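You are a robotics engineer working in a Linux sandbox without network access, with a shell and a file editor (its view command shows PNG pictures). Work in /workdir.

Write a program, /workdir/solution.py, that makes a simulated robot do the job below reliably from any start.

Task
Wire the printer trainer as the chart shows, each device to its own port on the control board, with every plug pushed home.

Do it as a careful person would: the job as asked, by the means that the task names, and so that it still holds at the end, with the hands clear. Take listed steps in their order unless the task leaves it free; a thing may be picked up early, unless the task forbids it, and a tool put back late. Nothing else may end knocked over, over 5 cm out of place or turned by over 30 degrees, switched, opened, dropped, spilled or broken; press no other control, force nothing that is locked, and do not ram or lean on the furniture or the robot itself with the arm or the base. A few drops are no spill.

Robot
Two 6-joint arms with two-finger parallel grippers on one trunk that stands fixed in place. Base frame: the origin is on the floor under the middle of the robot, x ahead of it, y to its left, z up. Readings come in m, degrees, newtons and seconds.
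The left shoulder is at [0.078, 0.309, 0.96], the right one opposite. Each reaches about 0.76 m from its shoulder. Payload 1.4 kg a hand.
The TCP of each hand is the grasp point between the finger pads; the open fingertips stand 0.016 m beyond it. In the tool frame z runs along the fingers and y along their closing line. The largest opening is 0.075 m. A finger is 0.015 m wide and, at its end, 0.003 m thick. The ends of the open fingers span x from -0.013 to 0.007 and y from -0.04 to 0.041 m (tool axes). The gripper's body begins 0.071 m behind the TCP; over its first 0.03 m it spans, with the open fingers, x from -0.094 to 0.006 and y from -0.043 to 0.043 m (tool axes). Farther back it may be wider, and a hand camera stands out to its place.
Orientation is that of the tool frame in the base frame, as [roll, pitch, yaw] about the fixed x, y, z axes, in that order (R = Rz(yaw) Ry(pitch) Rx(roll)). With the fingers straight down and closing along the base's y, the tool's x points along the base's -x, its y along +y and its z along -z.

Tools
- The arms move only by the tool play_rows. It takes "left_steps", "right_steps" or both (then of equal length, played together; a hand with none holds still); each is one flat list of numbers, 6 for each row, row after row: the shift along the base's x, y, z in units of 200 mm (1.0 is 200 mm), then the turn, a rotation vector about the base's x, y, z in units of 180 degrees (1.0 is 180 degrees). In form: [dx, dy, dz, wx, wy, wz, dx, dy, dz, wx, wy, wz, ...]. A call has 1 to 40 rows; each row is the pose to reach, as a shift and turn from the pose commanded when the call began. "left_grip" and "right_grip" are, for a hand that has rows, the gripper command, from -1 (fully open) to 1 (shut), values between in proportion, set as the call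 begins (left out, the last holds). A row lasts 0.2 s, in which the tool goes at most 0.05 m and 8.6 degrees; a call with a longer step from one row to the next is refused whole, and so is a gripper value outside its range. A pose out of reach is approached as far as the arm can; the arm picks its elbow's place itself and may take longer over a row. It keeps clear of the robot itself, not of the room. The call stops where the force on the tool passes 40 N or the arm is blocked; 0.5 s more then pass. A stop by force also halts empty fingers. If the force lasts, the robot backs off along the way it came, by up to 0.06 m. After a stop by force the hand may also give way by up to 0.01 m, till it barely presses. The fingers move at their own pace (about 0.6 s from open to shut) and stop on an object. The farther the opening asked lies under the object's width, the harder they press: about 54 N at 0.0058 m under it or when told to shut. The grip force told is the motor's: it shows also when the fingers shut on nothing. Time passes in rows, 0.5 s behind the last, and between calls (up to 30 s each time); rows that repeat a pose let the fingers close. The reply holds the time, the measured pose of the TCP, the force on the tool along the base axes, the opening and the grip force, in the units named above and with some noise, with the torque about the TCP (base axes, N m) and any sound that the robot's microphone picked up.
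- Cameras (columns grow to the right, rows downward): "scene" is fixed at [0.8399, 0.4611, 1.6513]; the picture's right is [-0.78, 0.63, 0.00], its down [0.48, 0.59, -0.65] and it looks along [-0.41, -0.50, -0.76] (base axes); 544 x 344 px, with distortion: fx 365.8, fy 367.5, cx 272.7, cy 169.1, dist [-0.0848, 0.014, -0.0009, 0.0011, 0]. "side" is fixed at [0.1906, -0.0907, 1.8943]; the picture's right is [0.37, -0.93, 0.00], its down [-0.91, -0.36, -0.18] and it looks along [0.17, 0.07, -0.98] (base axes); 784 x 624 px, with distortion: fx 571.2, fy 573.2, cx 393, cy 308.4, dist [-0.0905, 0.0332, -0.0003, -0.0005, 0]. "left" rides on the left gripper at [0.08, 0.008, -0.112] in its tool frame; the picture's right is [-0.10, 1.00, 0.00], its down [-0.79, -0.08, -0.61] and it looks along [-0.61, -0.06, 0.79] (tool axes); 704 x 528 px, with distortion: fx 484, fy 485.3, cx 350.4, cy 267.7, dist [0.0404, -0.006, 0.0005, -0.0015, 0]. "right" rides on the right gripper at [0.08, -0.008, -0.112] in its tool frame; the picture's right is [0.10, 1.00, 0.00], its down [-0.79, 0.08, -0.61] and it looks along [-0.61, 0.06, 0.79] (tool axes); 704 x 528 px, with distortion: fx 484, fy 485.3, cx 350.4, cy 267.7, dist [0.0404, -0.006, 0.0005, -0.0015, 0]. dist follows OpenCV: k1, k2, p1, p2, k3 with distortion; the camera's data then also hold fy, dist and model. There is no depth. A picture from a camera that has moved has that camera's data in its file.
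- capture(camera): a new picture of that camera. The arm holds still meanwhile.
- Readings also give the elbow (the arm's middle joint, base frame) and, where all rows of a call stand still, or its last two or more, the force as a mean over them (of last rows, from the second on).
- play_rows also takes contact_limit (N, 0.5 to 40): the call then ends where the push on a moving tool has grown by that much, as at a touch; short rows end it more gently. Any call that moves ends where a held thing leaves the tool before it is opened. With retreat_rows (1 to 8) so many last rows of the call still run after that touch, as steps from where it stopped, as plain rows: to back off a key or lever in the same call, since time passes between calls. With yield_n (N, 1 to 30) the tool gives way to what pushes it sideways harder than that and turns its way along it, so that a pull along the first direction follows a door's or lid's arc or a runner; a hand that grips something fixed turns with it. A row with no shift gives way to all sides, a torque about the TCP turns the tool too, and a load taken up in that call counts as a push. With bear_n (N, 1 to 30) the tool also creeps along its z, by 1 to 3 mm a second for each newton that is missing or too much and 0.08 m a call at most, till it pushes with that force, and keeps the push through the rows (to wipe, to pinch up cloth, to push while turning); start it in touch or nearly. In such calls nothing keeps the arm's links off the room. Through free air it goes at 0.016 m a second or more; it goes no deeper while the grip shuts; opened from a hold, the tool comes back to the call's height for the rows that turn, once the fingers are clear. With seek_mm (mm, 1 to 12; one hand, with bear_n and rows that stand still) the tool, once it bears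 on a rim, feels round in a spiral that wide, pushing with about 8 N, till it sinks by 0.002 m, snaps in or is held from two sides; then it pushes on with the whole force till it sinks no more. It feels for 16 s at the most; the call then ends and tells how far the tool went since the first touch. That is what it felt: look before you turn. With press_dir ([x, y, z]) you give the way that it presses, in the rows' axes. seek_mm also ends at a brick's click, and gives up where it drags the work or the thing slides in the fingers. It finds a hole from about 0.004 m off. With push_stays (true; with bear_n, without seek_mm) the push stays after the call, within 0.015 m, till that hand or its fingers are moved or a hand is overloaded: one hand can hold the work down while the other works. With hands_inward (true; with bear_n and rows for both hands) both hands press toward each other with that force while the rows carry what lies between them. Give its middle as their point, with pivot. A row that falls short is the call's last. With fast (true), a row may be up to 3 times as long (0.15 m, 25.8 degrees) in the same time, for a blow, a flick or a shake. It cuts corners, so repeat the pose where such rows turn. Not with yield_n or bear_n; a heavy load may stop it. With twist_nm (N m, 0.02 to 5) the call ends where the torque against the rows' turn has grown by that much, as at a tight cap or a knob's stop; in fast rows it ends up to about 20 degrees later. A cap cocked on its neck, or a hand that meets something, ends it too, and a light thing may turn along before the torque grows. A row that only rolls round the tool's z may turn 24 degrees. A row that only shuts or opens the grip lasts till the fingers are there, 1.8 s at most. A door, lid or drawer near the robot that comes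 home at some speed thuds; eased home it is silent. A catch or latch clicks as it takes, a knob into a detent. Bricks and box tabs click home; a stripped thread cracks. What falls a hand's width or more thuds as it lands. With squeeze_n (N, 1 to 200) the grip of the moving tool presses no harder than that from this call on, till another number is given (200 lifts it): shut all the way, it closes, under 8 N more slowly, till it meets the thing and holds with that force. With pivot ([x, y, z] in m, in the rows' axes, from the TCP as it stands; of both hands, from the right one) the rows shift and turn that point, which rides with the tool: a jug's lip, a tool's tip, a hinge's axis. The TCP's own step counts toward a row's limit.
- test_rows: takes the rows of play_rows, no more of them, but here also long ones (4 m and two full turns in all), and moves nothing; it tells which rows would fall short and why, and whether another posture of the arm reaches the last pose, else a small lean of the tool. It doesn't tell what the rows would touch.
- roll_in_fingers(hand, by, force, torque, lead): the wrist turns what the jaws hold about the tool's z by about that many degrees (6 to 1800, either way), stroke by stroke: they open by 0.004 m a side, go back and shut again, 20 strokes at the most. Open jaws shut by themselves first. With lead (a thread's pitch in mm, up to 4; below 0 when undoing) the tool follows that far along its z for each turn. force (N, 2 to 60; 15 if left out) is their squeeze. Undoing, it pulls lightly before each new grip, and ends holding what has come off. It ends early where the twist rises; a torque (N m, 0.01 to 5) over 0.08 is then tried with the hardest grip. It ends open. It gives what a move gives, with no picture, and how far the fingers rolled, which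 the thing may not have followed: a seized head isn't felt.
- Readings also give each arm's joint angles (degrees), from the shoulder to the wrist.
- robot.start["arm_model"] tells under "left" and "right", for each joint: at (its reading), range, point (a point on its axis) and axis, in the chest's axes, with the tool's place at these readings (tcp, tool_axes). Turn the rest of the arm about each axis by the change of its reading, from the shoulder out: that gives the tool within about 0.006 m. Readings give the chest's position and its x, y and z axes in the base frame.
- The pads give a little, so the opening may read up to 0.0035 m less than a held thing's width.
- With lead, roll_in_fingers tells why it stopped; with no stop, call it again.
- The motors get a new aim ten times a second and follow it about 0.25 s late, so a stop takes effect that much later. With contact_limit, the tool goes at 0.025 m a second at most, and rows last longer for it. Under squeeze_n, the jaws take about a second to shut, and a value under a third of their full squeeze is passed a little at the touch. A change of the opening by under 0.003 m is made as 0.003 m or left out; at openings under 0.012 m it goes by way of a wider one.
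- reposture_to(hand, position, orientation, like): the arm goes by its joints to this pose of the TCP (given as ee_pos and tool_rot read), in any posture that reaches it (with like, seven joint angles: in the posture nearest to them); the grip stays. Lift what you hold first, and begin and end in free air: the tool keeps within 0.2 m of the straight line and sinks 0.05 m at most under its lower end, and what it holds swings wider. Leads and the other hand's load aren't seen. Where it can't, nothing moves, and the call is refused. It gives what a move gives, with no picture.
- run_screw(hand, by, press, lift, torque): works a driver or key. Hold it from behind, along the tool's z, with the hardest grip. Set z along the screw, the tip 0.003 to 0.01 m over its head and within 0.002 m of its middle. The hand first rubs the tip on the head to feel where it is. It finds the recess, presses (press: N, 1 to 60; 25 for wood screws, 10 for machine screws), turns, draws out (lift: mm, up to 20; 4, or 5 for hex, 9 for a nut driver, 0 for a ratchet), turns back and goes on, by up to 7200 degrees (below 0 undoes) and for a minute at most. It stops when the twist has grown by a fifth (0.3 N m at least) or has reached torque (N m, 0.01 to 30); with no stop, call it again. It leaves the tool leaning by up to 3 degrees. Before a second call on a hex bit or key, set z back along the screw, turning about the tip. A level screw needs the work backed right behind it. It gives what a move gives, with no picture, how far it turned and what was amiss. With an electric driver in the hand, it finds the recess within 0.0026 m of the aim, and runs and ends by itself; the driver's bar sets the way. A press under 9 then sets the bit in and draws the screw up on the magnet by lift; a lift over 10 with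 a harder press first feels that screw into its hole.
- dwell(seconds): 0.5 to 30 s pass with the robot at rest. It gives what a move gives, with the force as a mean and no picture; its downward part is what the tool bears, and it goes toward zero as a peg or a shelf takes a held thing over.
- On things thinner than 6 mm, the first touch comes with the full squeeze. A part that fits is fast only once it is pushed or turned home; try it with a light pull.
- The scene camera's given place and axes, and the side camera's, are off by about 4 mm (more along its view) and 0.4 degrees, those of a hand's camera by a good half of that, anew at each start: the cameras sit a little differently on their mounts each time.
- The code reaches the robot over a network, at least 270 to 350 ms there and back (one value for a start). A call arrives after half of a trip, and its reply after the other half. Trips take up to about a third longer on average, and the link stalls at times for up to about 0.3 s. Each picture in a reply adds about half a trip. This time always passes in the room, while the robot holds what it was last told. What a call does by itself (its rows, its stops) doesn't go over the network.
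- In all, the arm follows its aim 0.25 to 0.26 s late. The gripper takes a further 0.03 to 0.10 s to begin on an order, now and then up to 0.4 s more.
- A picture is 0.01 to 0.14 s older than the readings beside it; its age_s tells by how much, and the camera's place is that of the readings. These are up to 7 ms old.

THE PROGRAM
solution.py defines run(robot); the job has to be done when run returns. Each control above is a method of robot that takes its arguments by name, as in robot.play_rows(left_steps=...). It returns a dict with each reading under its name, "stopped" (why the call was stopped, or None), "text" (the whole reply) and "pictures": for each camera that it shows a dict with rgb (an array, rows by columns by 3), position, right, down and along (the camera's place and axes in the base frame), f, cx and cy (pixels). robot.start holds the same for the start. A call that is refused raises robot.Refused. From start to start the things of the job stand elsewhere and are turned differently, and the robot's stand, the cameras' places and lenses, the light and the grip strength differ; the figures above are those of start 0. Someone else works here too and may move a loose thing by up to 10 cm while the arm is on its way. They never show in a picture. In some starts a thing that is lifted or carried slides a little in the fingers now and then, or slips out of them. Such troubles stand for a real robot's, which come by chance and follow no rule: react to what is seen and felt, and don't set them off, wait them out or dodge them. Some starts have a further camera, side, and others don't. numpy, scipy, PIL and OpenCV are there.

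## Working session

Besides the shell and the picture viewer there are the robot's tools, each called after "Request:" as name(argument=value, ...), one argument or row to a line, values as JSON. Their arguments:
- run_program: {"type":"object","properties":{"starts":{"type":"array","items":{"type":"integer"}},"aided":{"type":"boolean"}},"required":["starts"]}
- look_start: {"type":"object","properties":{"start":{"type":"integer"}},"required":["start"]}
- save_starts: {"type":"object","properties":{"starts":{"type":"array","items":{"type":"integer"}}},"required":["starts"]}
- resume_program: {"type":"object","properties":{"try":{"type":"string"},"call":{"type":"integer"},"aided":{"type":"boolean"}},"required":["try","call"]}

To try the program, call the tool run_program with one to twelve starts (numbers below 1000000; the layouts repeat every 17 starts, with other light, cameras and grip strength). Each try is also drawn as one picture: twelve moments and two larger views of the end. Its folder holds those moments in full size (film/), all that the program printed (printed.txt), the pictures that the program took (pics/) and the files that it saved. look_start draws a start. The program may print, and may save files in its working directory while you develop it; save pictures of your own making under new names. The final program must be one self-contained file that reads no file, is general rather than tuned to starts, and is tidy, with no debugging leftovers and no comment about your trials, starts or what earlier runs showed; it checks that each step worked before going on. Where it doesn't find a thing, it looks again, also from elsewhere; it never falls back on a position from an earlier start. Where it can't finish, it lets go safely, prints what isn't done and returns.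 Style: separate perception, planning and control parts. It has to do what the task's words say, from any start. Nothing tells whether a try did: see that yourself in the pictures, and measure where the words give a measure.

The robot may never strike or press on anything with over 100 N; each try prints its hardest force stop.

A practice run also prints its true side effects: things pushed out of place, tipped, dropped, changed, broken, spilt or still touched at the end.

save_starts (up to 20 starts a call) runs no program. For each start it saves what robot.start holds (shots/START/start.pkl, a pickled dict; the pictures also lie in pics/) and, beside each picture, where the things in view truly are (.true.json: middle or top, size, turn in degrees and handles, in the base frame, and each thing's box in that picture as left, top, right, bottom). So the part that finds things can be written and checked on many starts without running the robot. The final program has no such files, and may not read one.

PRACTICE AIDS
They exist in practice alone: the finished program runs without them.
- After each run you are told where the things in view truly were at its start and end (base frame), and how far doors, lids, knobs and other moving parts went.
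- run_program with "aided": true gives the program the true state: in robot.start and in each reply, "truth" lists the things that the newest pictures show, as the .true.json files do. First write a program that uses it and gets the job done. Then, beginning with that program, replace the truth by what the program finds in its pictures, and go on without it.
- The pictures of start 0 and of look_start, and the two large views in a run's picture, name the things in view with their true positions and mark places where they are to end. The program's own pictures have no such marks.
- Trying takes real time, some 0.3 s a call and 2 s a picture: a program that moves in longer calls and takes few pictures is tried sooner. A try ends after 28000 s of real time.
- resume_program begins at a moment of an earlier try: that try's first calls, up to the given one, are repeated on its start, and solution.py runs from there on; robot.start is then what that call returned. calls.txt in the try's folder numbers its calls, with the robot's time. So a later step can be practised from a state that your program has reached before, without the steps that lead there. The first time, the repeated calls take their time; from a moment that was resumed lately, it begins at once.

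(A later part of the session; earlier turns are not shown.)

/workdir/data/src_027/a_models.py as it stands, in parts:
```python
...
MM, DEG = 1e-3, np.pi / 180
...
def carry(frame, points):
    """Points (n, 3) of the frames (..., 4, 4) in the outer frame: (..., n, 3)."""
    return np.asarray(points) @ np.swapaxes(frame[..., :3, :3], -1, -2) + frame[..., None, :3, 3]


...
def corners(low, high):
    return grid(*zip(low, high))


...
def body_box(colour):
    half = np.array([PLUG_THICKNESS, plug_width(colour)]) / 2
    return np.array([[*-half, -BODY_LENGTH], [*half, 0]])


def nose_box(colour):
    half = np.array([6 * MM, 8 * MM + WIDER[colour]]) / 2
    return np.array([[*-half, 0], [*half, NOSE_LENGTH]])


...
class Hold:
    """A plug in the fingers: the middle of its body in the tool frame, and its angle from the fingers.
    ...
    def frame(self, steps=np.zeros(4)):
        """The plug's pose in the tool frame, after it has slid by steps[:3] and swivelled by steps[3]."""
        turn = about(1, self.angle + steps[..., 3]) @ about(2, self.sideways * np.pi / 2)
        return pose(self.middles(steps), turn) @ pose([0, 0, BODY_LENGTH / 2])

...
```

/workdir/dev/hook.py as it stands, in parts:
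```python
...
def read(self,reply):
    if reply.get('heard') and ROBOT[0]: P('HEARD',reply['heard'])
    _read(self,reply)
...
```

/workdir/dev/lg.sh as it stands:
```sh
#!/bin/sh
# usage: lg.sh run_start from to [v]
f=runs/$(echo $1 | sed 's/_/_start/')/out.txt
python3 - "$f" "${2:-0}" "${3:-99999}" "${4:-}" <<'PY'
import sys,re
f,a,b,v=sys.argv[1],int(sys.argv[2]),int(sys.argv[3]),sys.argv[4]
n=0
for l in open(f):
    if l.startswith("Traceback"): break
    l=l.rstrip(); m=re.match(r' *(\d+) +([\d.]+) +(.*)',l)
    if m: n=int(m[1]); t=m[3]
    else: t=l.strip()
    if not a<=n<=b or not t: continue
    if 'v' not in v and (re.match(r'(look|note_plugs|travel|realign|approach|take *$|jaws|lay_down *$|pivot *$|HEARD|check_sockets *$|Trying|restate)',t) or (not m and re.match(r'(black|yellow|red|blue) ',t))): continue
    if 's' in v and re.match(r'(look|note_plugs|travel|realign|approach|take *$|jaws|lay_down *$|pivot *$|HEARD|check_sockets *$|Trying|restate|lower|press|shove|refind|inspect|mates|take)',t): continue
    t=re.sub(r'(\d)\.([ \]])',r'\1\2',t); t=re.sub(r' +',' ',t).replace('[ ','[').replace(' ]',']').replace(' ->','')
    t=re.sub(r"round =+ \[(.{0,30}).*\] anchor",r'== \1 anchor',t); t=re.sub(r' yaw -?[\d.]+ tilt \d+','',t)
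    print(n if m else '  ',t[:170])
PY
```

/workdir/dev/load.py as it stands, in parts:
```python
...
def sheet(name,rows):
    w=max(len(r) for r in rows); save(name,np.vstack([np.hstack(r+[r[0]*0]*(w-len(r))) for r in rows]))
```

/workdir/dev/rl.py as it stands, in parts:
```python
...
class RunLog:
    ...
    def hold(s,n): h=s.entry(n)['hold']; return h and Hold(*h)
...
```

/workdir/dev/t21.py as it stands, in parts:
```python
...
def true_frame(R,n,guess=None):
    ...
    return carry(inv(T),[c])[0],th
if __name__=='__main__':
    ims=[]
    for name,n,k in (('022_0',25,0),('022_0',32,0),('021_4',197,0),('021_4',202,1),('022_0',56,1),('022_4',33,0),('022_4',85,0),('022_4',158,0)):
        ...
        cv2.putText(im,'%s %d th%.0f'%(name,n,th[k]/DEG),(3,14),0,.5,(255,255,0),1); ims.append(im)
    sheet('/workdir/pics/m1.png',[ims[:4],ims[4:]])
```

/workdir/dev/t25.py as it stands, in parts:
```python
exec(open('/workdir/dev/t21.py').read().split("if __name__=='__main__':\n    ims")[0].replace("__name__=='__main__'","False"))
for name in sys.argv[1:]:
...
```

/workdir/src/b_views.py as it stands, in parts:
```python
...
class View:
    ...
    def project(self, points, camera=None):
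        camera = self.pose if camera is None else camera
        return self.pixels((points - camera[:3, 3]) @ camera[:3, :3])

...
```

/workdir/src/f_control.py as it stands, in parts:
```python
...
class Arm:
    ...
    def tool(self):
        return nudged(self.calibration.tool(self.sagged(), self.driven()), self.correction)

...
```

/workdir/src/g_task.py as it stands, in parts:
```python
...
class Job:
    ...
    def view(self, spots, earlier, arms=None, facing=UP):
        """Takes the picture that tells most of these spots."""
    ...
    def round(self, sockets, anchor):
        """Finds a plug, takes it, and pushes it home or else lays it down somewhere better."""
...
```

Request:
run_program(
  starts=[0,1,2,3,4,5,6,7,8,9,10,11],
  aided=true,
)

```text
start 0: the program ran to its end; ended at 757 s after 319 calls; force stops 0; side effects: lead z b is still touched; lead x is still touched; picture: runs/028_start0/film.png
truly, at the start (base frame, m): black lead middle [0.337, 0.077, 0.743]; black plug middle [0.322, -0.02, 0.746], turned -177.0 degrees; black plug middle [0.362, -0.018, 0.746], turned -177.0 degrees; black lead middle [0.347, -0.504, 0.743]; black plug middle [0.368, -0.407, 0.746], turned -23.0 degrees; black plug middle [0.405, -0.423, 0.746], turned -23.0 degrees; black lead middle [0.469, 0.168, 0.743]; black plug middle [0.435, 0.076, 0.746], turned 171.0 degrees; black plug middle [0.474, 0.069, 0.746], turned 171.0 degrees; black lead middle [0.491, -0.567, 0.744]; black plug middle [0.472, -0.47, 0.746], turned 0.0 degrees; black plug middle [0.512, -0.47, 0.746], turned 0.0 degrees; yellow lead middle [0.568, 0.162, 0.743]; yellow plug middle [0.515, 0.079, 0.746], turned 159.0 degrees; yellow plug middle [0.552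, 0.065, 0.746], turned 159.0 degrees; blue lead middle [0.535, -0.504, 0.743]
truly, at the end (base frame, m): black lead middle [0.495, -0.147, 0.806]; black plug middle [0.454, -0.07, 0.784], turned 180.0 degrees; black plug middle [0.533, -0.135, 0.778], turned -180.0 degrees; black lead middle [0.347, -0.504, 0.743]; black plug middle [0.368, -0.407, 0.746], turned -23.0 degrees; black plug middle [0.405, -0.423, 0.746], turned -23.0 degrees; black lead middle [0.448, -0.008, 0.837]; black plug middle [0.363, 0.003, 0.754], turned 108.0 degrees; black plug middle [0.455, -0.108, 0.794], turned -179.0 degrees; black lead middle [0.491, -0.567, 0.744]; black plug middle [0.472, -0.47, 0.746], turned 0.0 degrees; black plug middle [0.512, -0.47, 0.746], turned 0.0 degrees; yellow lead middle [0.568, 0.162, 0.743]; yellow plug middle [0.515, 0.079, 0.746], turned 159.0 degrees; yellow plug middle [0.552, 0.065, 0.746], turned 159.0 degrees; blue lead middle [0.535, -0.504, 0.743]

start 1: the program ran to its end; ended at 771 s after 330 calls; force stops 1, the hardest at 40 N; side effects: lead x b is still touched; lead x is still touched; picture: runs/028_start1/film.png
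truly, at the start (base frame, m): black lead middle [0.338, 0.299, 0.743]; black plug middle [0.32, 0.202, 0.746], turned -179.0 degrees; black plug middle [0.36, 0.203, 0.746], turned -179.0 degrees; black lead middle [0.392, -0.315, 0.744]; black plug middle [0.334, -0.232, 0.746], turned 24.0 degrees; black plug middle [0.371, -0.22, 0.746], turned 25.0 degrees; black lead middle [0.475, 0.341, 0.743]; black plug middle [0.439, 0.249, 0.746], turned 171.0 degrees; black plug middle [0.479, 0.243, 0.746], turned 171.0 degrees; black lead middle [0.461, -0.313, 0.744]; black plug middle [0.465, -0.214, 0.746], turned -13.0 degrees; black plug middle [0.504, -0.223, 0.746], turned -14.0 degrees; yellow lead middle [0.545, 0.345, 0.743]; yellow plug middle [0.518, 0.251, 0.746], turned 176.0 degrees; yellow plug middle [0.558, 0.248, 0.746], turned 176.0 degrees; blue lead middle [0.543, -0.365, 0.743]
truly, at the end (base frame, m): black lead middle [0.487, -0.009, 0.799]; black plug middle [0.454, 0.089, 0.784], turned 1.0 degrees; black plug middle [0.491, -0.124, 0.767], turned -90.0 degrees; black lead middle [0.392, -0.315, 0.744]; black plug middle [0.334, -0.232, 0.746], turned 24.0 degrees; black plug middle [0.371, -0.22, 0.746], turned 25.0 degrees; black lead middle [0.466, 0.046, 0.794]; black plug middle [0.533, 0.065, 0.778], turned 0.0 degrees; black plug middle [0.454, 0.13, 0.784], turned 1.0 degrees; black lead middle [0.461, -0.313, 0.744]; black plug middle [0.465, -0.214, 0.746], turned -13.0 degrees; black plug middle [0.504, -0.223, 0.746], turned -14.0 degrees; yellow lead middle [0.545, 0.345, 0.743]; yellow plug middle [0.518, 0.251, 0.746], turned 176.0 degrees; yellow plug middle [0.558, 0.248, 0.746], turned 176.0 degrees; blue lead middle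 [0.543, -0.365, 0.743]

start 2: the program ran to its end; ended at 728 s after 323 calls; force stops 0; side effects: lead z a is still touched; picture: runs/028_start2/film.png
truly, at the start (base frame, m): black lead middle [0.285, 0.134, 0.743]; black plug middle [0.261, 0.038, 0.746], turned 178.0 degrees; black plug middle [0.301, 0.036, 0.746], turned 178.0 degrees; black lead middle [0.303, -0.628, 0.744]; black plug middle [0.293, -0.53, 0.746], turned -7.0 degrees; black plug middle [0.333, -0.532, 0.746], turned -7.0 degrees; black lead middle [0.387, 0.15, 0.744]; black plug middle [0.346, 0.06, 0.746], turned 166.0 degrees; black plug middle [0.382, 0.051, 0.746], turned 168.0 degrees; black lead middle [0.292, -0.573, 0.743]; black plug middle [0.274, -0.476, 0.746], turned -1.0 degrees; black plug middle [0.314, -0.476, 0.746], turned -1.0 degrees; yellow lead middle [0.433, 0.14, 0.744]; yellow plug middle [0.43, 0.04, 0.746], turned -172.0 degrees; yellow plug middle [0.469, 0.05, 0.746], turned -171.0 degrees; blue lead middle [0.463, -0.626, 0.743]
truly, at the end (base frame, m): black lead middle [0.44, -0.137, 0.816]; black plug middle [0.433, -0.074, 0.778], turned 180.0 degrees; black plug middle [0.354, -0.2, 0.784], turned 179.0 degrees; black lead middle [0.303, -0.628, 0.744]; black plug middle [0.293, -0.53, 0.746], turned -7.0 degrees; black plug middle [0.333, -0.532, 0.746], turned -7.0 degrees; black lead middle [0.386, 0.15, 0.744]; black plug middle [0.345, 0.061, 0.746], turned 167.0 degrees; black plug middle [0.382, 0.051, 0.746], turned 168.0 degrees; black lead middle [0.292, -0.573, 0.743]; black plug middle [0.274, -0.476, 0.746], turned -1.0 degrees; black plug middle [0.314, -0.476, 0.746], turned -1.0 degrees; yellow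 lead middle [0.433, 0.14, 0.744]; yellow plug middle [0.43, 0.04, 0.746], turned -172.0 degrees; yellow plug middle [0.469, 0.05, 0.746], turned -171.0 degrees; blue lead middle [0.463, -0.626, 0.743]

start 3: the program ran to its end; ended at 740 s after 306 calls; force stops 0; side effects: none; picture: runs/028_start3/film.png
truly, at the start (base frame, m): black lead middle [0.325, 0.096, 0.745]; black plug middle [0.244, 0.041, 0.746], turned 139.0 degrees; black plug middle [0.274, 0.01, 0.746], turned 140.0 degrees; black lead middle [0.381, -0.656, 0.743]; black plug middle [0.356, -0.561, 0.746], turned 3.0 degrees; black plug middle [0.392, -0.558, 0.746], turned 5.0 degrees; black lead middle [0.352, 0.151, 0.744]; black plug middle [0.347, 0.054, 0.746], turned -169.0 degrees; black plug middle [0.389, 0.058, 0.747], turned -168.0 degrees; black lead middle [0.317, -0.562, 0.743]; black plug middle [0.323, -0.463, 0.746], turned -15.0 degrees; black plug middle [0.362, -0.474, 0.746], turned -15.0 degrees; yellow lead middle [0.431, 0.086, 0.743]; yellow plug middle [0.423, -0.013, 0.746], turned -173.0 degrees; yellow plug middle [0.463, -0.007, 0.746], turned -173.0 degrees; blue lead middle [0.51, -0.604, 0.743]
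truly, at the end (base frame, m): black lead middle [0.329, 0.042, 0.746]; black plug middle [0.215, 0.007, 0.746], turned 120.0 degrees; black plug middle [0.369, -0.071, 0.758], turned -154.0 degrees; black lead middle [0.381, -0.656, 0.743]; black plug middle [0.356, -0.561, 0.746], turned 3.0 degrees; black plug middle [0.392, -0.558, 0.746], turned 5.0 degrees; black lead middle [0.381, -0.177, 0.801]; black plug middle [0.354, -0.12, 0.784], turned -179.0 degrees; black plug middle [0.433, -0.184, 0.778], turned 180.0 degrees; black lead middle [0.317, -0.562, 0.743]; black plug middle [0.323, -0.463, 0.746], turned -15.0 degrees; black plug middle [0.362, -0.474, 0.746], turned -15.0 degrees; yellow lead middle [0.431, 0.086, 0.743]; yellow plug middle [0.425, -0.012, 0.746], turned -171.0 degrees; yellow plug middle [0.463, -0.007, 0.746], turned -173.0 degrees; blue lead middle [0.51, -0.604, 0.743]

start 4: the program ran to its end; ended at 794 s after 340 calls; force stops 1, the hardest at 40 N; side effects: lead z a is still touched; lead x is still touched; lead z is still touched; picture: runs/028_start4/film.png
truly, at the start (base frame, m): black lead middle [0.287, 0.069, 0.743]; black plug middle [0.297, -0.029, 0.746], turned -162.0 degrees; black plug middle [0.336, -0.016, 0.746], turned -162.0 degrees; black lead middle [0.404, -0.57, 0.743]; black plug middle [0.345, -0.491, 0.746], turned 25.0 degrees; black plug middle [0.381, -0.474, 0.746], turned 25.0 degrees; black lead middle [0.36, 0.148, 0.743]; black plug middle [0.367, 0.05, 0.746], turned -164.0 degrees; black plug middle [0.406, 0.06, 0.746], turned -164.0 degrees; black lead middle [0.472, -0.567, 0.743]; black plug middle [0.435, -0.475, 0.746], turned 10.0 degrees; black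 plug middle [0.474, -0.468, 0.746], turned 10.0 degrees; yellow lead middle [0.454, 0.145, 0.743]; yellow plug middle [0.471, 0.048, 0.746], turned -158.0 degrees; yellow plug middle [0.508, 0.063, 0.746], turned -158.0 degrees; blue lead middle [0.557, -0.557, 0.743]
truly, at the end (base frame, m): black lead middle [0.431, -0.164, 0.796]; black plug middle [0.483, -0.185, 0.778], turned 0.0 degrees; black plug middle [0.405, -0.12, 0.784], turned 180.0 degrees; black lead middle [0.404, -0.57, 0.743]; black plug middle [0.345, -0.491, 0.746], turned 25.0 degrees; black plug middle [0.381, -0.474, 0.746], turned 25.0 degrees; black lead middle [0.407, -0.082, 0.866]; black plug middle [0.407, -0.158, 0.799], turned -179.0 degrees; black plug middle [0.438, -0.097, 0.769], turned -156.0 degrees; black lead middle [0.472, -0.567, 0.743]; black plug middle [0.435, -0.475, 0.746], turned 10.0 degrees; black plug middle [0.474, -0.468, 0.746], turned 10.0 degrees; yellow lead middle [0.455, 0.145, 0.743]; yellow plug middle [0.474, 0.047, 0.746], turned -158.0 degrees; yellow plug middle [0.508, 0.063, 0.746], turned -158.0 degrees; blue lead middle [0.557, -0.557, 0.743]

start 5: the program ran to its end; ended at 817 s after 271 calls; force stops 0; side effects: none; picture: runs/028_start5/film.png
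truly, at the start (base frame, m): black lead middle [0.362, 0.26, 0.743]; black plug middle [0.347, 0.162, 0.746], turned -176.0 degrees; black plug middle [0.387, 0.165, 0.746], turned -176.0 degrees; black lead middle [0.418, -0.485, 0.744]; black plug middle [0.371, -0.398, 0.746], turned 19.0 degrees; black plug middle [0.404, -0.386, 0.746], turned 15.0 degrees; black lead middle [0.393, 0.183, 0.744]; black plug middle [0.394, 0.085, 0.746], turned -167.0 degrees; black plug middle [0.433, 0.092, 0.746], turned -167.0 degrees; black lead middle [0.467, -0.477, 0.744]; black plug middle [0.472, -0.375, 0.746], turned -10.0 degrees; black plug middle [0.509, -0.391, 0.746], turned -10.0 degrees; yellow lead middle [0.488, 0.172, 0.743]; yellow plug middle [0.516, 0.078, 0.746], turned -152.0 degrees; yellow plug middle [0.552, 0.097, 0.746], turned -152.0 degrees; blue lead middle [0.573, -0.483, 0.743]
truly, at the end (base frame, m): black lead middle [0.362, 0.26, 0.743]; black plug middle [0.347, 0.162, 0.746], turned -176.0 degrees; black plug middle [0.387, 0.165, 0.746], turned -177.0 degrees; black lead middle [0.418, -0.485, 0.744]; black plug middle [0.371, -0.398, 0.746], turned 19.0 degrees; black plug middle [0.404, -0.386, 0.746], turned 15.0 degrees; black lead middle [0.455, 0.0, 0.788]; black plug middle [0.454, -0.021, 0.784], turned -179.0 degrees; black plug middle [0.386, 0.072, 0.752], turned -45.0 degrees; black lead middle [0.467, -0.477, 0.744]; black plug middle [0.472, -0.375, 0.746], turned -10.0 degrees; black plug middle [0.509, -0.391, 0.746], turned -10.0 degrees; yellow lead middle [0.488, 0.173, 0.743]; yellow plug middle [0.516, 0.079, 0.746], turned -151.0 degrees; yellow plug middle [0.552, 0.097, 0.746], turned -152.0 degrees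; blue lead middle [0.573, -0.483, 0.743]

start 6: the program ran to its end; ended at 756 s after 359 calls; force stops 0; side effects: none; picture: runs/028_start6/film.png
truly, at the start (base frame, m): black lead middle [0.24, 0.237, 0.743]; black plug middle [0.251, 0.139, 0.746], turned -162.0 degrees; black plug middle [0.289, 0.152, 0.746], turned -162.0 degrees; black lead middle [0.272, -0.455, 0.743]; black plug middle [0.28, -0.356, 0.746], turned -16.0 degrees; black plug middle [0.318, -0.367, 0.746], turned -16.0 degrees; black lead middle [0.401, 0.3, 0.743]; black plug middle [0.343, 0.224, 0.746], turned 156.0 degrees; black plug middle [0.375, 0.203, 0.746], turned 156.0 degrees; black lead middle [0.403, -0.466, 0.743]; black plug middle [0.363, -0.375, 0.746], turned 13.0 degrees; black plug middle [0.402, -0.367, 0.746], turned 13.0 degrees; yellow lead middle [0.441, 0.315, 0.745]; yellow plug middle [0.455, 0.217, 0.746], turned -164.0 degrees; yellow plug middle [0.471, 0.226, 0.746], turned -173.0 degrees; blue lead middle [0.558, -0.472, 0.743]
truly, at the end (base frame, m): black lead middle [0.439, -0.17, 0.77]; black plug middle [0.395, -0.218, 0.764], turned 8.0 degrees; black plug middle [0.387, -0.036, 0.758], turned -157.0 degrees; black lead middle [0.272, -0.455, 0.743]; black plug middle [0.28, -0.356, 0.746], turned -16.0 degrees; black plug middle [0.318, -0.367, 0.746], turned -16.0 degrees; black lead middle [0.508, 0.204, 0.747]; black plug middle [0.433, 0.149, 0.758], turned 137.0 degrees; black plug middle [0.434, 0.142, 0.746], turned 121.0 degrees; black lead middle [0.403, -0.466, 0.743]; black plug middle [0.363, -0.375, 0.746], turned 13.0 degrees; black plug middle [0.402, -0.367, 0.746], turned 13.0 degrees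; yellow lead middle [0.436, 0.314, 0.743]; yellow plug middle [0.454, 0.217, 0.746], turned -159.0 degrees; yellow plug middle [0.471, 0.226, 0.746], turned -171.0 degrees; blue lead middle [0.558, -0.472, 0.743]

start 7: the program ran to its end; ended at 775 s after 311 calls; force stops 1, the hardest at 40 N; side effects: lead x is still touched; picture: runs/028_start7/film.png
truly, at the start (base frame, m): black lead middle [0.345, 0.255, 0.743]; black plug middle [0.34, 0.156, 0.746], turned -171.0 degrees; black plug middle [0.38, 0.162, 0.746], turned -171.0 degrees; black lead middle [0.415, -0.405, 0.743]; black plug middle [0.35, -0.33, 0.746], turned 29.0 degrees; black plug middle [0.385, -0.31, 0.746], turned 29.0 degrees; black lead middle [0.423, 0.307, 0.743]; black plug middle [0.424, 0.205, 0.746], turned -173.0 degrees; black plug middle [0.456, 0.219, 0.746], turned -172.0 degrees; black lead middle [0.501, -0.438, 0.744]; black plug middle [0.48, -0.336, 0.746], turned 2.0 degrees; black plug middle [0.523, -0.346, 0.746], turned 5.0 degrees; yellow lead middle [0.501, 0.289, 0.743]; yellow plug middle [0.509, 0.193, 0.746], turned -163.0 degrees; yellow plug middle [0.548, 0.201, 0.746], turned -163.0 degrees; blue lead middle [0.553, -0.465, 0.744]
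truly, at the end (base frame, m): black lead middle [0.391, 0.051, 0.766]; black plug middle [0.484, 0.05, 0.768], turned -36.0 degrees; black plug middle [0.396, 0.176, 0.749], turned -17.0 degrees; black lead middle [0.415, -0.405, 0.743]; black plug middle [0.35, -0.33, 0.746], turned 29.0 degrees; black plug middle [0.385, -0.31, 0.746], turned 29.0 degrees; black lead middle [0.423, 0.307, 0.743]; black plug middle [0.424, 0.205, 0.746], turned -173.0 degrees; black plug middle [0.456, 0.219, 0.746], turned -172.0 degrees; black lead middle [0.501, -0.438, 0.744]; black plug middle [0.48, -0.336, 0.746], turned 2.0 degrees; black plug middle [0.523, -0.346, 0.746], turned 5.0 degrees; yellow lead middle [0.501, 0.289, 0.743]; yellow plug middle [0.509, 0.193, 0.746], turned -163.0 degrees; yellow plug middle [0.548, 0.201, 0.746], turned -163.0 degrees; blue lead middle [0.553, -0.465, 0.744]

start 8: the program ran to its end; ended at 798 s after 295 calls; force stops 0; side effects: lead x b is still touched; lead x is still touched; lead x b does not stay where it was left; picture: runs/028_start8/film.png
truly, at the start (base frame, m): black lead middle [0.287, 0.216, 0.743]; black plug middle [0.267, 0.119, 0.746], turned -180.0 degrees; black plug middle [0.307, 0.119, 0.746], turned -180.0 degrees; black lead middle [0.229, -0.546, 0.743]; black plug middle [0.228, -0.447, 0.746], turned -11.0 degrees; black plug middle [0.267, -0.455, 0.746], turned -11.0 degrees; black lead middle [0.342, 0.125, 0.743]; black plug middle [0.316, 0.03, 0.746], turned 178.0 degrees; black plug middle [0.356, 0.029, 0.746], turned 178.0 degrees; black lead middle [0.428, -0.526, 0.743]; black plug middle [0.385, -0.437, 0.746], turned 14.0 degrees; black plug middle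 [0.424, -0.427, 0.746], turned 14.0 degrees; yellow lead middle [0.449, 0.139, 0.743]; yellow plug middle [0.398, 0.055, 0.746], turned 160.0 degrees; yellow plug middle [0.435, 0.041, 0.746], turned 160.0 degrees; blue lead middle [0.531, -0.566, 0.743]
truly, at the end (base frame, m): black lead middle [0.474, -0.059, 0.801]; black plug middle [0.442, 0.03, 0.752], turned 66.0 degrees; black plug middle [0.392, -0.068, 0.794], turned -1.0 degrees; black lead middle [0.229, -0.546, 0.743]; black plug middle [0.228, -0.447, 0.746], turned -11.0 degrees; black plug middle [0.267, -0.455, 0.746], turned -11.0 degrees; black lead middle [0.428, -0.184, 0.801]; black plug middle [0.433, -0.3, 0.778], turned -180.0 degrees; black plug middle [0.354, -0.11, 0.784], turned 179.0 degrees; black lead middle [0.428, -0.526, 0.743]; black plug middle [0.385, -0.437, 0.746], turned 14.0 degrees; black plug middle [0.424, -0.427, 0.746], turned 14.0 degrees; yellow lead middle [0.455, 0.141, 0.743]; yellow plug middle [0.421, 0.048, 0.746], turned 173.0 degrees; yellow plug middle [0.461, 0.044, 0.746], turned 172.0 degrees; blue lead middle [0.531, -0.566, 0.743]

start 9: the program ran to its end; ended at 748 s after 337 calls; force stops 0; side effects: lead x a is still touched; lead x is still touched; picture: runs/028_start9/film.png
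truly, at the start (base frame, m): black lead middle [0.265, 0.123, 0.743]; black plug middle [0.25, 0.026, 0.746], turned -177.0 degrees; black plug middle [0.29, 0.028, 0.746], turned -177.0 degrees; black lead middle [0.237, -0.544, 0.743]; black plug middle [0.249, -0.445, 0.746], turned -19.0 degrees; black plug middle [0.287, -0.458, 0.746], turned -19.0 degrees; black lead middle [0.384, 0.143, 0.743]; black plug middle [0.343, 0.05, 0.746], turned 163.0 degrees; black plug middle [0.365, 0.054, 0.746], turned 152.0 degrees; black lead middle [0.403, -0.566, 0.743]; black plug middle [0.364, -0.475, 0.746], turned 11.0 degrees; black plug middle [0.403, -0.467, 0.746], turned 11.0 degrees; yellow lead middle [0.444, 0.108, 0.744]; yellow plug middle [0.426, 0.013, 0.746], turned -179.0 degrees; yellow plug middle [0.459, 0.01, 0.746], turned 179.0 degrees; blue lead middle [0.663, -0.543, 0.743]
truly, at the end (base frame, m): black lead middle [0.43, -0.178, 0.788]; black plug middle [0.389, -0.27, 0.765], turned 90.0 degrees; black plug middle [0.354, -0.12, 0.784], turned 179.0 degrees; black lead middle [0.237, -0.544, 0.743]; black plug middle [0.249, -0.445, 0.746], turned -19.0 degrees; black plug middle [0.287, -0.458, 0.746], turned -19.0 degrees; black lead middle [0.384, 0.143, 0.743]; black plug middle [0.344, 0.05, 0.746], turned 163.0 degrees; black plug middle [0.365, 0.054, 0.746], turned 153.0 degrees; black lead middle [0.403, -0.566, 0.743]; black plug middle [0.364, -0.475, 0.746], turned 11.0 degrees; black plug middle [0.403, -0.467, 0.746], turned 11.0 degrees; yellow lead middle [0.444, 0.108, 0.744]; yellow plug middle [0.426, 0.013, 0.746], turned -179.0 degrees; yellow plug middle [0.459, 0.01, 0.746], turned 179.0 degrees; blue lead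 middle [0.663, -0.543, 0.743]

start 10: the program ran to its end; ended at 827 s after 332 calls; force stops 1, the hardest at 40 N; side effects: lead y b is still touched; picture: runs/028_start10/film.png
truly, at the start (base frame, m): black lead middle [0.381, 0.106, 0.743]; black plug middle [0.347, 0.013, 0.746], turned 169.0 degrees; black plug middle [0.379, 0.009, 0.746], turned 169.0 degrees; black lead middle [0.318, -0.542, 0.743]; black plug middle [0.33, -0.444, 0.746], turned -18.0 degrees; black plug middle [0.368, -0.456, 0.746], turned -18.0 degrees; black lead middle [0.442, 0.086, 0.744]; black plug middle [0.438, -0.013, 0.746], turned -171.0 degrees; black plug middle [0.476, -0.006, 0.746], turned -170.0 degrees; black lead middle [0.449, -0.582, 0.743]; black plug middle [0.441, -0.484, 0.746], turned -7.0 degrees; black plug middle [0.481, -0.488, 0.746], turned -7.0 degrees; yellow lead middle [0.55, 0.106, 0.743]; yellow plug middle [0.517, 0.013, 0.746], turned 172.0 degrees; yellow plug middle [0.557, 0.007, 0.746], turned 172.0 degrees; blue lead middle [0.551, -0.568, 0.743]
truly, at the end (base frame, m): black lead middle [0.484, -0.276, 0.806]; black plug middle [0.533, -0.351, 0.778], turned 0.0 degrees; black plug middle [0.454, -0.16, 0.784], turned -180.0 degrees; black lead middle [0.372, -0.536, 0.775]; black plug middle [0.334, -0.441, 0.747], turned 10.0 degrees; black plug middle [0.403, -0.458, 0.756], turned 0.0 degrees; black lead middle [0.515, -0.129, 0.79]; black plug middle [0.454, -0.12, 0.784], turned 180.0 degrees; black plug middle [0.533, -0.185, 0.778], turned -180.0 degrees; black lead middle [0.449, -0.582, 0.743]; black plug middle [0.441, -0.484, 0.746], turned -7.0 degrees; black plug middle [0.481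, -0.488, 0.746], turned -7.0 degrees; yellow lead middle [0.55, 0.106, 0.743]; yellow plug middle [0.517, 0.013, 0.746], turned 172.0 degrees; yellow plug middle [0.557, 0.007, 0.746], turned 172.0 degrees; blue lead middle [0.551, -0.568, 0.743]

start 11: the program ran to its end; ended at 775 s after 338 calls; force stops 0; side effects: lead x a is still touched; lead x is still touched; picture: runs/028_start11/film.png
truly, at the start (base frame, m): black lead middle [0.354, 0.249, 0.743]; black plug middle [0.3, 0.167, 0.746], turned 159.0 degrees; black plug middle [0.337, 0.152, 0.746], turned 159.0 degrees; black lead middle [0.297, -0.516, 0.743]; black plug middle [0.329, -0.422, 0.746], turned -30.0 degrees; black plug middle [0.363, -0.442, 0.746], turned -30.0 degrees; black lead middle [0.316, 0.173, 0.747]; black plug middle [0.325, 0.078, 0.746], turned -165.0 degrees; black plug middle [0.364, 0.088, 0.746], turned -165.0 degrees; black lead middle [0.392, -0.46, 0.743]; black plug middle [0.396, -0.36, 0.746], turned -17.0 degrees; black plug middle [0.434, -0.371, 0.746], turned -17.0 degrees; yellow lead middle [0.442, 0.202, 0.743]; yellow plug middle [0.461, 0.106, 0.746], turned -157.0 degrees; yellow plug middle [0.498, 0.121, 0.746], turned -157.0 degrees; blue lead middle [0.594, -0.443, 0.743]
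truly, at the end (base frame, m): black lead middle [0.421, 0.049, 0.775]; black plug middle [0.341, 0.073, 0.764], turned 180.0 degrees; black plug middle [0.404, -0.021, 0.785], turned 1.0 degrees; black lead middle [0.297, -0.516, 0.743]; black plug middle [0.329, -0.422, 0.746], turned -30.0 degrees; black plug middle [0.363, -0.442, 0.746], turned -30.0 degrees; black lead middle [0.463, -0.182, 0.762]; black plug middle [0.448, -0.308, 0.761], turned 112.0 degrees; black plug middle [0.533, -0.046, 0.771], turned -32.0 degrees; black lead middle [0.392, -0.46, 0.743]; black plug middle [0.396, -0.36, 0.746], turned -17.0 degrees; black plug middle [0.434, -0.371, 0.746], turned -17.0 degrees; yellow lead middle [0.442, 0.202, 0.743]; yellow plug middle [0.461, 0.106, 0.746], turned -157.0 degrees; yellow plug middle [0.498, 0.121, 0.746], turned -157.0 degrees; blue lead middle [0.594, -0.443, 0.743]
```

```bash
cd /workdir; python3 dev/sum.py 028 | grep -v "^Not done\|Traceback\|RuntimeError\|raise\|^ chk0" | cut -c1-200
```

```text
## 028_start0
37 pX+ v2 R[-188 170 6] c4 t72 P g20 e e =pX
99 XM v2 R[-105 209 12] c5 t72s P g20 e STOP e STOP g19 sw e STOP sw e STOP g19 sw e =XM
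235 pY+ v2 R[-75 267 6] c7 t94 !take fingers did not close on plug
259 pY+ v2 L[-36 260 6] c8 t74 P !pivot this hand cannot get to its sock lay
282 pY+ v2 R[-108 178 19] c5 t88 P g34
319 756 end, cpu 62 real 1003 mem 322
## 028_start1
37 pX+ v2 L[-31 234 6] c3 t72 P g21 e STOP =pX
87 XM v4 L[8 186 25] c5 t53 !take fingers did not close on plug
110 XM v3 L[8 187 23] c11 t92s P g18 !insert this hand cannot get to its soc lay
150 XM v3 L[-154 40 18] c3 t29 e STOP =XM
184 pY+ v2 L[-190 193 6] c4 t74 P g28 e =pY
233 YM v4 L[-75 212 12] c11 t86 P !pivot this hand cannot get to its sock lay
259 YM v3 R[-172 40 11] c7 t80 P g45 P g46 P g45 P
330 770 end, cpu 90 real 1002 mem 333
## 028_start2
38 pX+ v2 R[-108 278 8] c3 t71 P g20 e e g20 sw e sw e =pZ
167 ZM v8 R[-175 154 12] c4 t56 P g37 P g30 e e g32 sw e =ZM
304 pX+ v2 R[-64 302 7] c4 t82
323 727 end, cpu 78 real 1004 mem 317
## 028_start3
38 pX+ v2 R[-62 295 7] c4 t80 P g21 e e =pX
117 XM v8 R[-4 209 8] c11 t-47 CABLE lay
148 XM v2 R[-95 282 7] c6 t75 P g46 P g33 e =XM
214 pY+ v2 R[-140 239 10] c4 t75s P g45 P g43 P g42 P g32 lay
305 pY+
306 740 end, cpu 93 real 1001 mem 328
## 028_start4
39 pX+ v2 R[-124 224 6] c2 t74 P g32 e e STOP =pX
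114 XM v4 R[-153 187 17] c4 t51 !refind is not where it was seen
126 XM v4 R[-172 135 12] c4 t72 STOP
139 XM v3 R[-176 124 -2] c14 t66 CABLE !take fingers did not close on plug
157 XM v4 R[-195 111 11] c5 t70s P g28 e STOP =XM
216 pY+ v2 R[-54 302 6] c6 t97 P g47 P g47 P g46 P g47 lay
299 pY+ v3 R[-74 219 7] c4 t73 P g29
340 794 end, cpu 100 real 1002 mem 325
## 028_start5
36 pX+ v2 R[-116 226 7] c5 t91 P g29 e =pX
78 XM v4 R[-6 204 17] c8 t25 !refind is not where it was seen
92 XM v3 R[-35 261 11] c9 t66s !refind is not where it was seen
104 XM v5 L[-35 222 9] c8 t79 P !pivot this hand cannot get to its sock lay
135 XM v7 R[-76 205 20] c5 t73s P g38 P g48 P !pivot a pose is out of reach lay
207 XM v2 R[-142 205 16] c12 t-77 CABLE lay
222 XM v3 R[-155 189 12] c6 t78s P !pivot a pose is out of reach lay
254 XM
271 816 end, cpu 153 real 1002 mem 316
## 028_start6
36 pX+ v2 R[-159 230 7] c4 t92 P g44 P g24 E! g65 P g42 P g34 lay
137 pX+ v2 L[-67 315 6] c4 t69 P g60 P g60 P g45 P g46 lay
232 pX+ v2 R[-61 159 24] c3 t56s P g27 E! g26 E! g47 P g46 P g47 P g41 lay
353 pX+
359 756 end, cpu 66 real 1001 mem 320
## 028_start7
36 pX+ v2 L[-130 253 6] c4 t64 P g29 e =pX
87 XM v5 R[-26 164 25] c6 t56s !refind is not where it was seen
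105 XM v4 R[-26 163 24] c8 t76s P g65 P POP@146 g32 E! g30 E! g32 sw e STOP sw e STOP g56 P g30 e STOP =XM chk1
264 pX v3 R[52 -16 22] c12 t-67 CABLE !take fingers did not close on plug
279 pX v3 R[54 -31 22] c13 t-81 CABLE !take fingers did not close on plug
294 pX v3 R[54 -32 23] c14 t-55 CABLE POP@310
311 775 end, cpu 86 real 1004 mem 323
## 028_start8
36 pX+ v2 R[-54 220 6] c3 t81 P g23 e e g26 sw e =pY
132 YM STOP STOP
150 YM v5 L[-106 158 26] c10 t85 P !pivot this hand cannot get to its sock lay
178 YM v5 R[-71 187 24] c6 t54s !approach has turned away
196 YM v3 R[-79 209 17] c6 t68 P g20 e =YM
252 pX+ v2 L[-104 310 8] c5 t56 P g31 E!
295 798 end, cpu 131 real 1003 mem 325
## 028_start9
36 pX+ v2 R[-120 268 6] c3 t73 P g43 P g45 P g43 P g46 lay
118 pX+ v2 R[-15 171 18] c2 t78 P g21 e =pX
165 XM v3 R[-39 209 13] c9 t-65s g-76 !insert is tipped too far to be seen we lay
195 XM v2 R[-66 212 13] c11 t-83s !insert is tipped too far to be seen we lay
218 XM v3 R[-66 214 3] c11 t-22s !take fingers did not close on plug
243 XM v2 R[-70 220 12] c5 t44 P g47 P g35 P g44 P
337 748 end, cpu 77 real 1003 mem 334
## 028_start10
 STOP chk0 STOP !travel right arm is held back chk0
64 pX+ v2 R[-72 228 6] c3 t76 P g23 e =pX
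111 XM v4 R[-18 205 17] c5 t23 !refind is not where it was seen
125 XM v5 R[-101 244 12] c5 t69 P g27 e =XM
179 pY+ v2 R[-132 250 7] c5 t85 P g24 e e =pY
250 YM v3 R[-164 200 11] c6 t53 P g31 e =YM
302 pZ+ v2 R[-142 -217 6] c4 t74 P
332 827 end, cpu 102 real 1001 mem 317
## 028_start11
36 pX+ v2 R[-135 219 7] c3 t81 P g23 g38 P g37 P g37 P g36 lay
131 pX+ v2 L[-123 293 7] c4 t72 P g43 P g34 e STOP =pX
197 XM v4 R[-14 172 24] c5 t61s !take fingers did not close on plug
223 XM v2 R[-9 173 19] c10 t-74 !gauge is too deep in fingers lay
254 XM v3 R[-102 174 19] c5 t78 !refind is not where it was seen
271 XM v3 L[-90 169 19] c11 t89 P !pivot this hand cannot get to its sock lay
298 XM v2 R[-104 195 20] c6 t94 P g44 P
338 774 end, cpu 84 real 1001 mem 329
```

```bash
cd /workdir; sh dev/lg.sh 028_9 50 112 | cut -c1-120; sh dev/lg.sh 028_4 232 270 | cut -c1-120
```

```text
52 lower off [-1.4 -0.8 0.3] F [-2 -6.1 3]
56 inspect hold [6.6 1.3 7.1] 62.3 q0.65 tip [-125.2 249.4 33] gap 15.9 [err [-0.8 1 6.1]]
56 take gap 15.9
60 inspect hold [5.7 1.5 8.6] 62.3 q0.80 tip [-107.4 211 7.7] gap 15.9 [err [-0.4 0.2 2.9]]
63 lower off [-0 -1.4 0.8] F [-0.3 0.3 2]
65 shove 2.2 off [-1.7 -17.6 2.7] [90 4 1] F [-3.5 -5.2 0.9]
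69 shove 0.0 off [0.6 1.9 12.3] [89 3 1] F [-0.3 0.2 8.6]
69 sink 27 True
71 inspect hold [-0.1 2 16.4] 43.3 G q0.54 tip [-105 192.4 1.4] gap 15.9 [err [-0.7 6.5 -6.2]]
71 gauge hold [-0.1 2 16.4] 43.3 G
75 inspect hold [0.2 2.1 16.1] 43.3 G q0.62 tip [-59.4 212.3 12.1] gap 15.9 [err [-0.6 6.3 -4.5]]
77 lower off [-1.5 -3.4 -1.5] F [-2.8 -1.1 1.8]
79 shove 2.2 off [-5.4 -16.1 -0.5] [90 4 1] F [-4.4 -5.4 0.5]
83 shove 0.0 off [-1 -0.7 9.1] [90 4 1] F [-1.3 0.5 7.5]
83 sink 22 True
85 inspect hold [0.2 2 16.1] 45.2 G q0.62 tip [-65.1 185.6 1.5] gap 15.9 [err [-0.8 6.2 -5.8]]
85 gauge hold [0.2 2 16.1] 45.2 G
89 inspect hold [0.5 2.1 15.5] 44.0 G q0.62 tip [-16 212 8.8] gap 15.9 [err [-1.1 5.8 -4.6]]
91 lower off [0.3 -1.5 1] F [-1.4 -2 1.5]
93 shove 2.2 off [-3.2 -15.9 1.4] [89 4 1] F [-6.2 -5.8 1.3]
97 shove 0.0 off [-0.4 -0.9 9.4] [89 4 1] F [1.4 0.9 6.2]
97 sink 25 True
99 inspect hold [0.4 2.1 15.6] 43.3 G q0.60 tip [-18.7 188.6 1.4] gap 15.9 [err [-1.2 5.8 -5.3]]
99 gauge hold [0.4 2.1 15.6] 43.3 G
103 inspect hold [0.7 2.1 15.4] 43.5 G q0.60 tip [26.9 209.9 12.4] gap 15.9 [err [-1.1 5.1 -5.4]]
105 lower off [1.2 -0.2 -0.3] F [-4 -2.8 1.4]
107 shove 2.2 off [-5.1 -12.4 -0] [90 2 1] F [-8.2 -6.9 0.3]
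111 shove 0.0 off [-1.8 -1.4 7.7] [89 3 1] F [1.1 2.7 7.9]
111 sink 23 True
232 lower off [2 1.4 1.4] F [-2.4 -2.6 3.9]
236 inspect hold [3.8 -0.5 11.5] 96.8 G q0.60 tip [-46.8 287.2 33.5] gap 15.8 [err [-0.2 6.1 -0.3]]
236 take gap 15.8
240 inspect hold [4.8 -0.4 11.3] 94.5 G q0.65 tip [-104.9 206.7 10.1] gap 15.8 [err [0.2 4.3 0.1]]
242 lower off [-2.7 -0.5 -1.1] F [-0.8 0.5 2.4]
244 shove 2.2 off [-4.6 -19.8 -0.9] [89 4 1] F [-4.9 -5.2 0.9]
248 shove 0.0 off [4.9 4.6 6.2] [89 3 0] F [0.1 1.2 5.1]
248 sink 21 True
250 inspect hold [-0.7 -0.5 15.2] 47.6 G q0.45 tip [-105 180.7 1.3] gap 15.8 [err [0.3 7.6 -6.2]]
250 gauge hold [-0.7 -0.5 15.2] 47.6 G
254 inspect hold [-0.8 -0.6 15.2] 47.7 G q0.59 tip [-71.4 214.7 14.1] gap 15.8 [err [-0.8 10.5 -3.4]]
256 lower off [2.4 0.3 -1.3] F [-1.1 -0.3 2.8]
258 shove 2.2 off [-4.5 -18.7 -3.9] [89 4 1] F [-3.9 -4.9 1]
262 shove 0.0 off [-0.1 -0.5 9.5] [89 4 1] F [0.1 1.5 7.1]
262 sink 15 True
264 inspect hold [-0.7 -0.5 15.2] 47.3 G q0.48 tip [-81.8 180.2 1.6] gap 15.8 [err [-0.3 7.3 -6.2]]
264 gauge hold [-0.7 -0.5 15.2] 47.3 G
268 inspect hold [-0.7 -0.6 14.9] 46.8 G q0.60 tip [-31.8 205 7.1] gap 15.8 [err [0.3 9 -5.5]]
270 lower off [0.7 -0.8 -2.3] F [-3.6 -3.5 2.2]
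```

```bash
cd /workdir; cat > dev/hc.py <<'EOF'
# in-hand crops: hc.py run n n ... ; red = fitted hold (from the next log entry), green = truth
exec(open('/workdir/dev/t21.py').read().split("if __name__=='__main__':\n    ims")[0].replace("__name__=='__main__'","False"))
ims=[]
for a in sys.argv[1:]:
    if '_' in a: R=RunLog(a); name=a; continue
    n=int(a); v=R.view(n); nxt=R.L[R.idx[n]+1]; H=Hold(*nxt['hold']) if nxt['hold'] else R.hold(n); t=true_frame(R,n)
    c=v.project(carry(v.tool,[[2*MM,0,15*MM]]))[0].astype(int); K=3; a=c-[50,75]
    im=cv2.resize((255*np.clip(v.rgb/v.white*.9,0,1)**.55).astype(np.uint8)[a[1]:a[1]+140,a[0]:a[0]+100],None,fx=K,fy=K,interpolation=cv2.INTER_CUBIC)
    for box in (body_box(H.colour),nose_box(H.colour)):
        for p in (v.project(carry(v.tool@H.frame(),corners(*box)))-a+.5)*K-.5: cv2.circle(im,tuple(np.round(p).astype(int)),2,(255,0,0),-1)
    cv2.putText(im,'%s %d fit %.0f %s'%(name,n,H.angle/DEG,(H.middle*1e3).round()[::2]),(3,14),0,.45,(255,255,0),1)
    if t: cv2.putText(im,'true %s %s'%(np.round(np.array(t[1])/DEG),(t[0]*1e3).round()[::2]),(3,30),0,.45,(255,255,0),1)
    ims.append(im)
sheet('/workdir/pics/m1.png',[ims[i:i+5] for i in range(0,len(ims),5)])
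EOF
python3 dev/hc.py 028_9 56 60 70 75 028_4 236 240 249 254 028_6 $(grep -a "look" runs/028_start6/out.txt | awk '$1>137 && $1<200 {print $1}' | tail -2)
```

```text
(no output)
```

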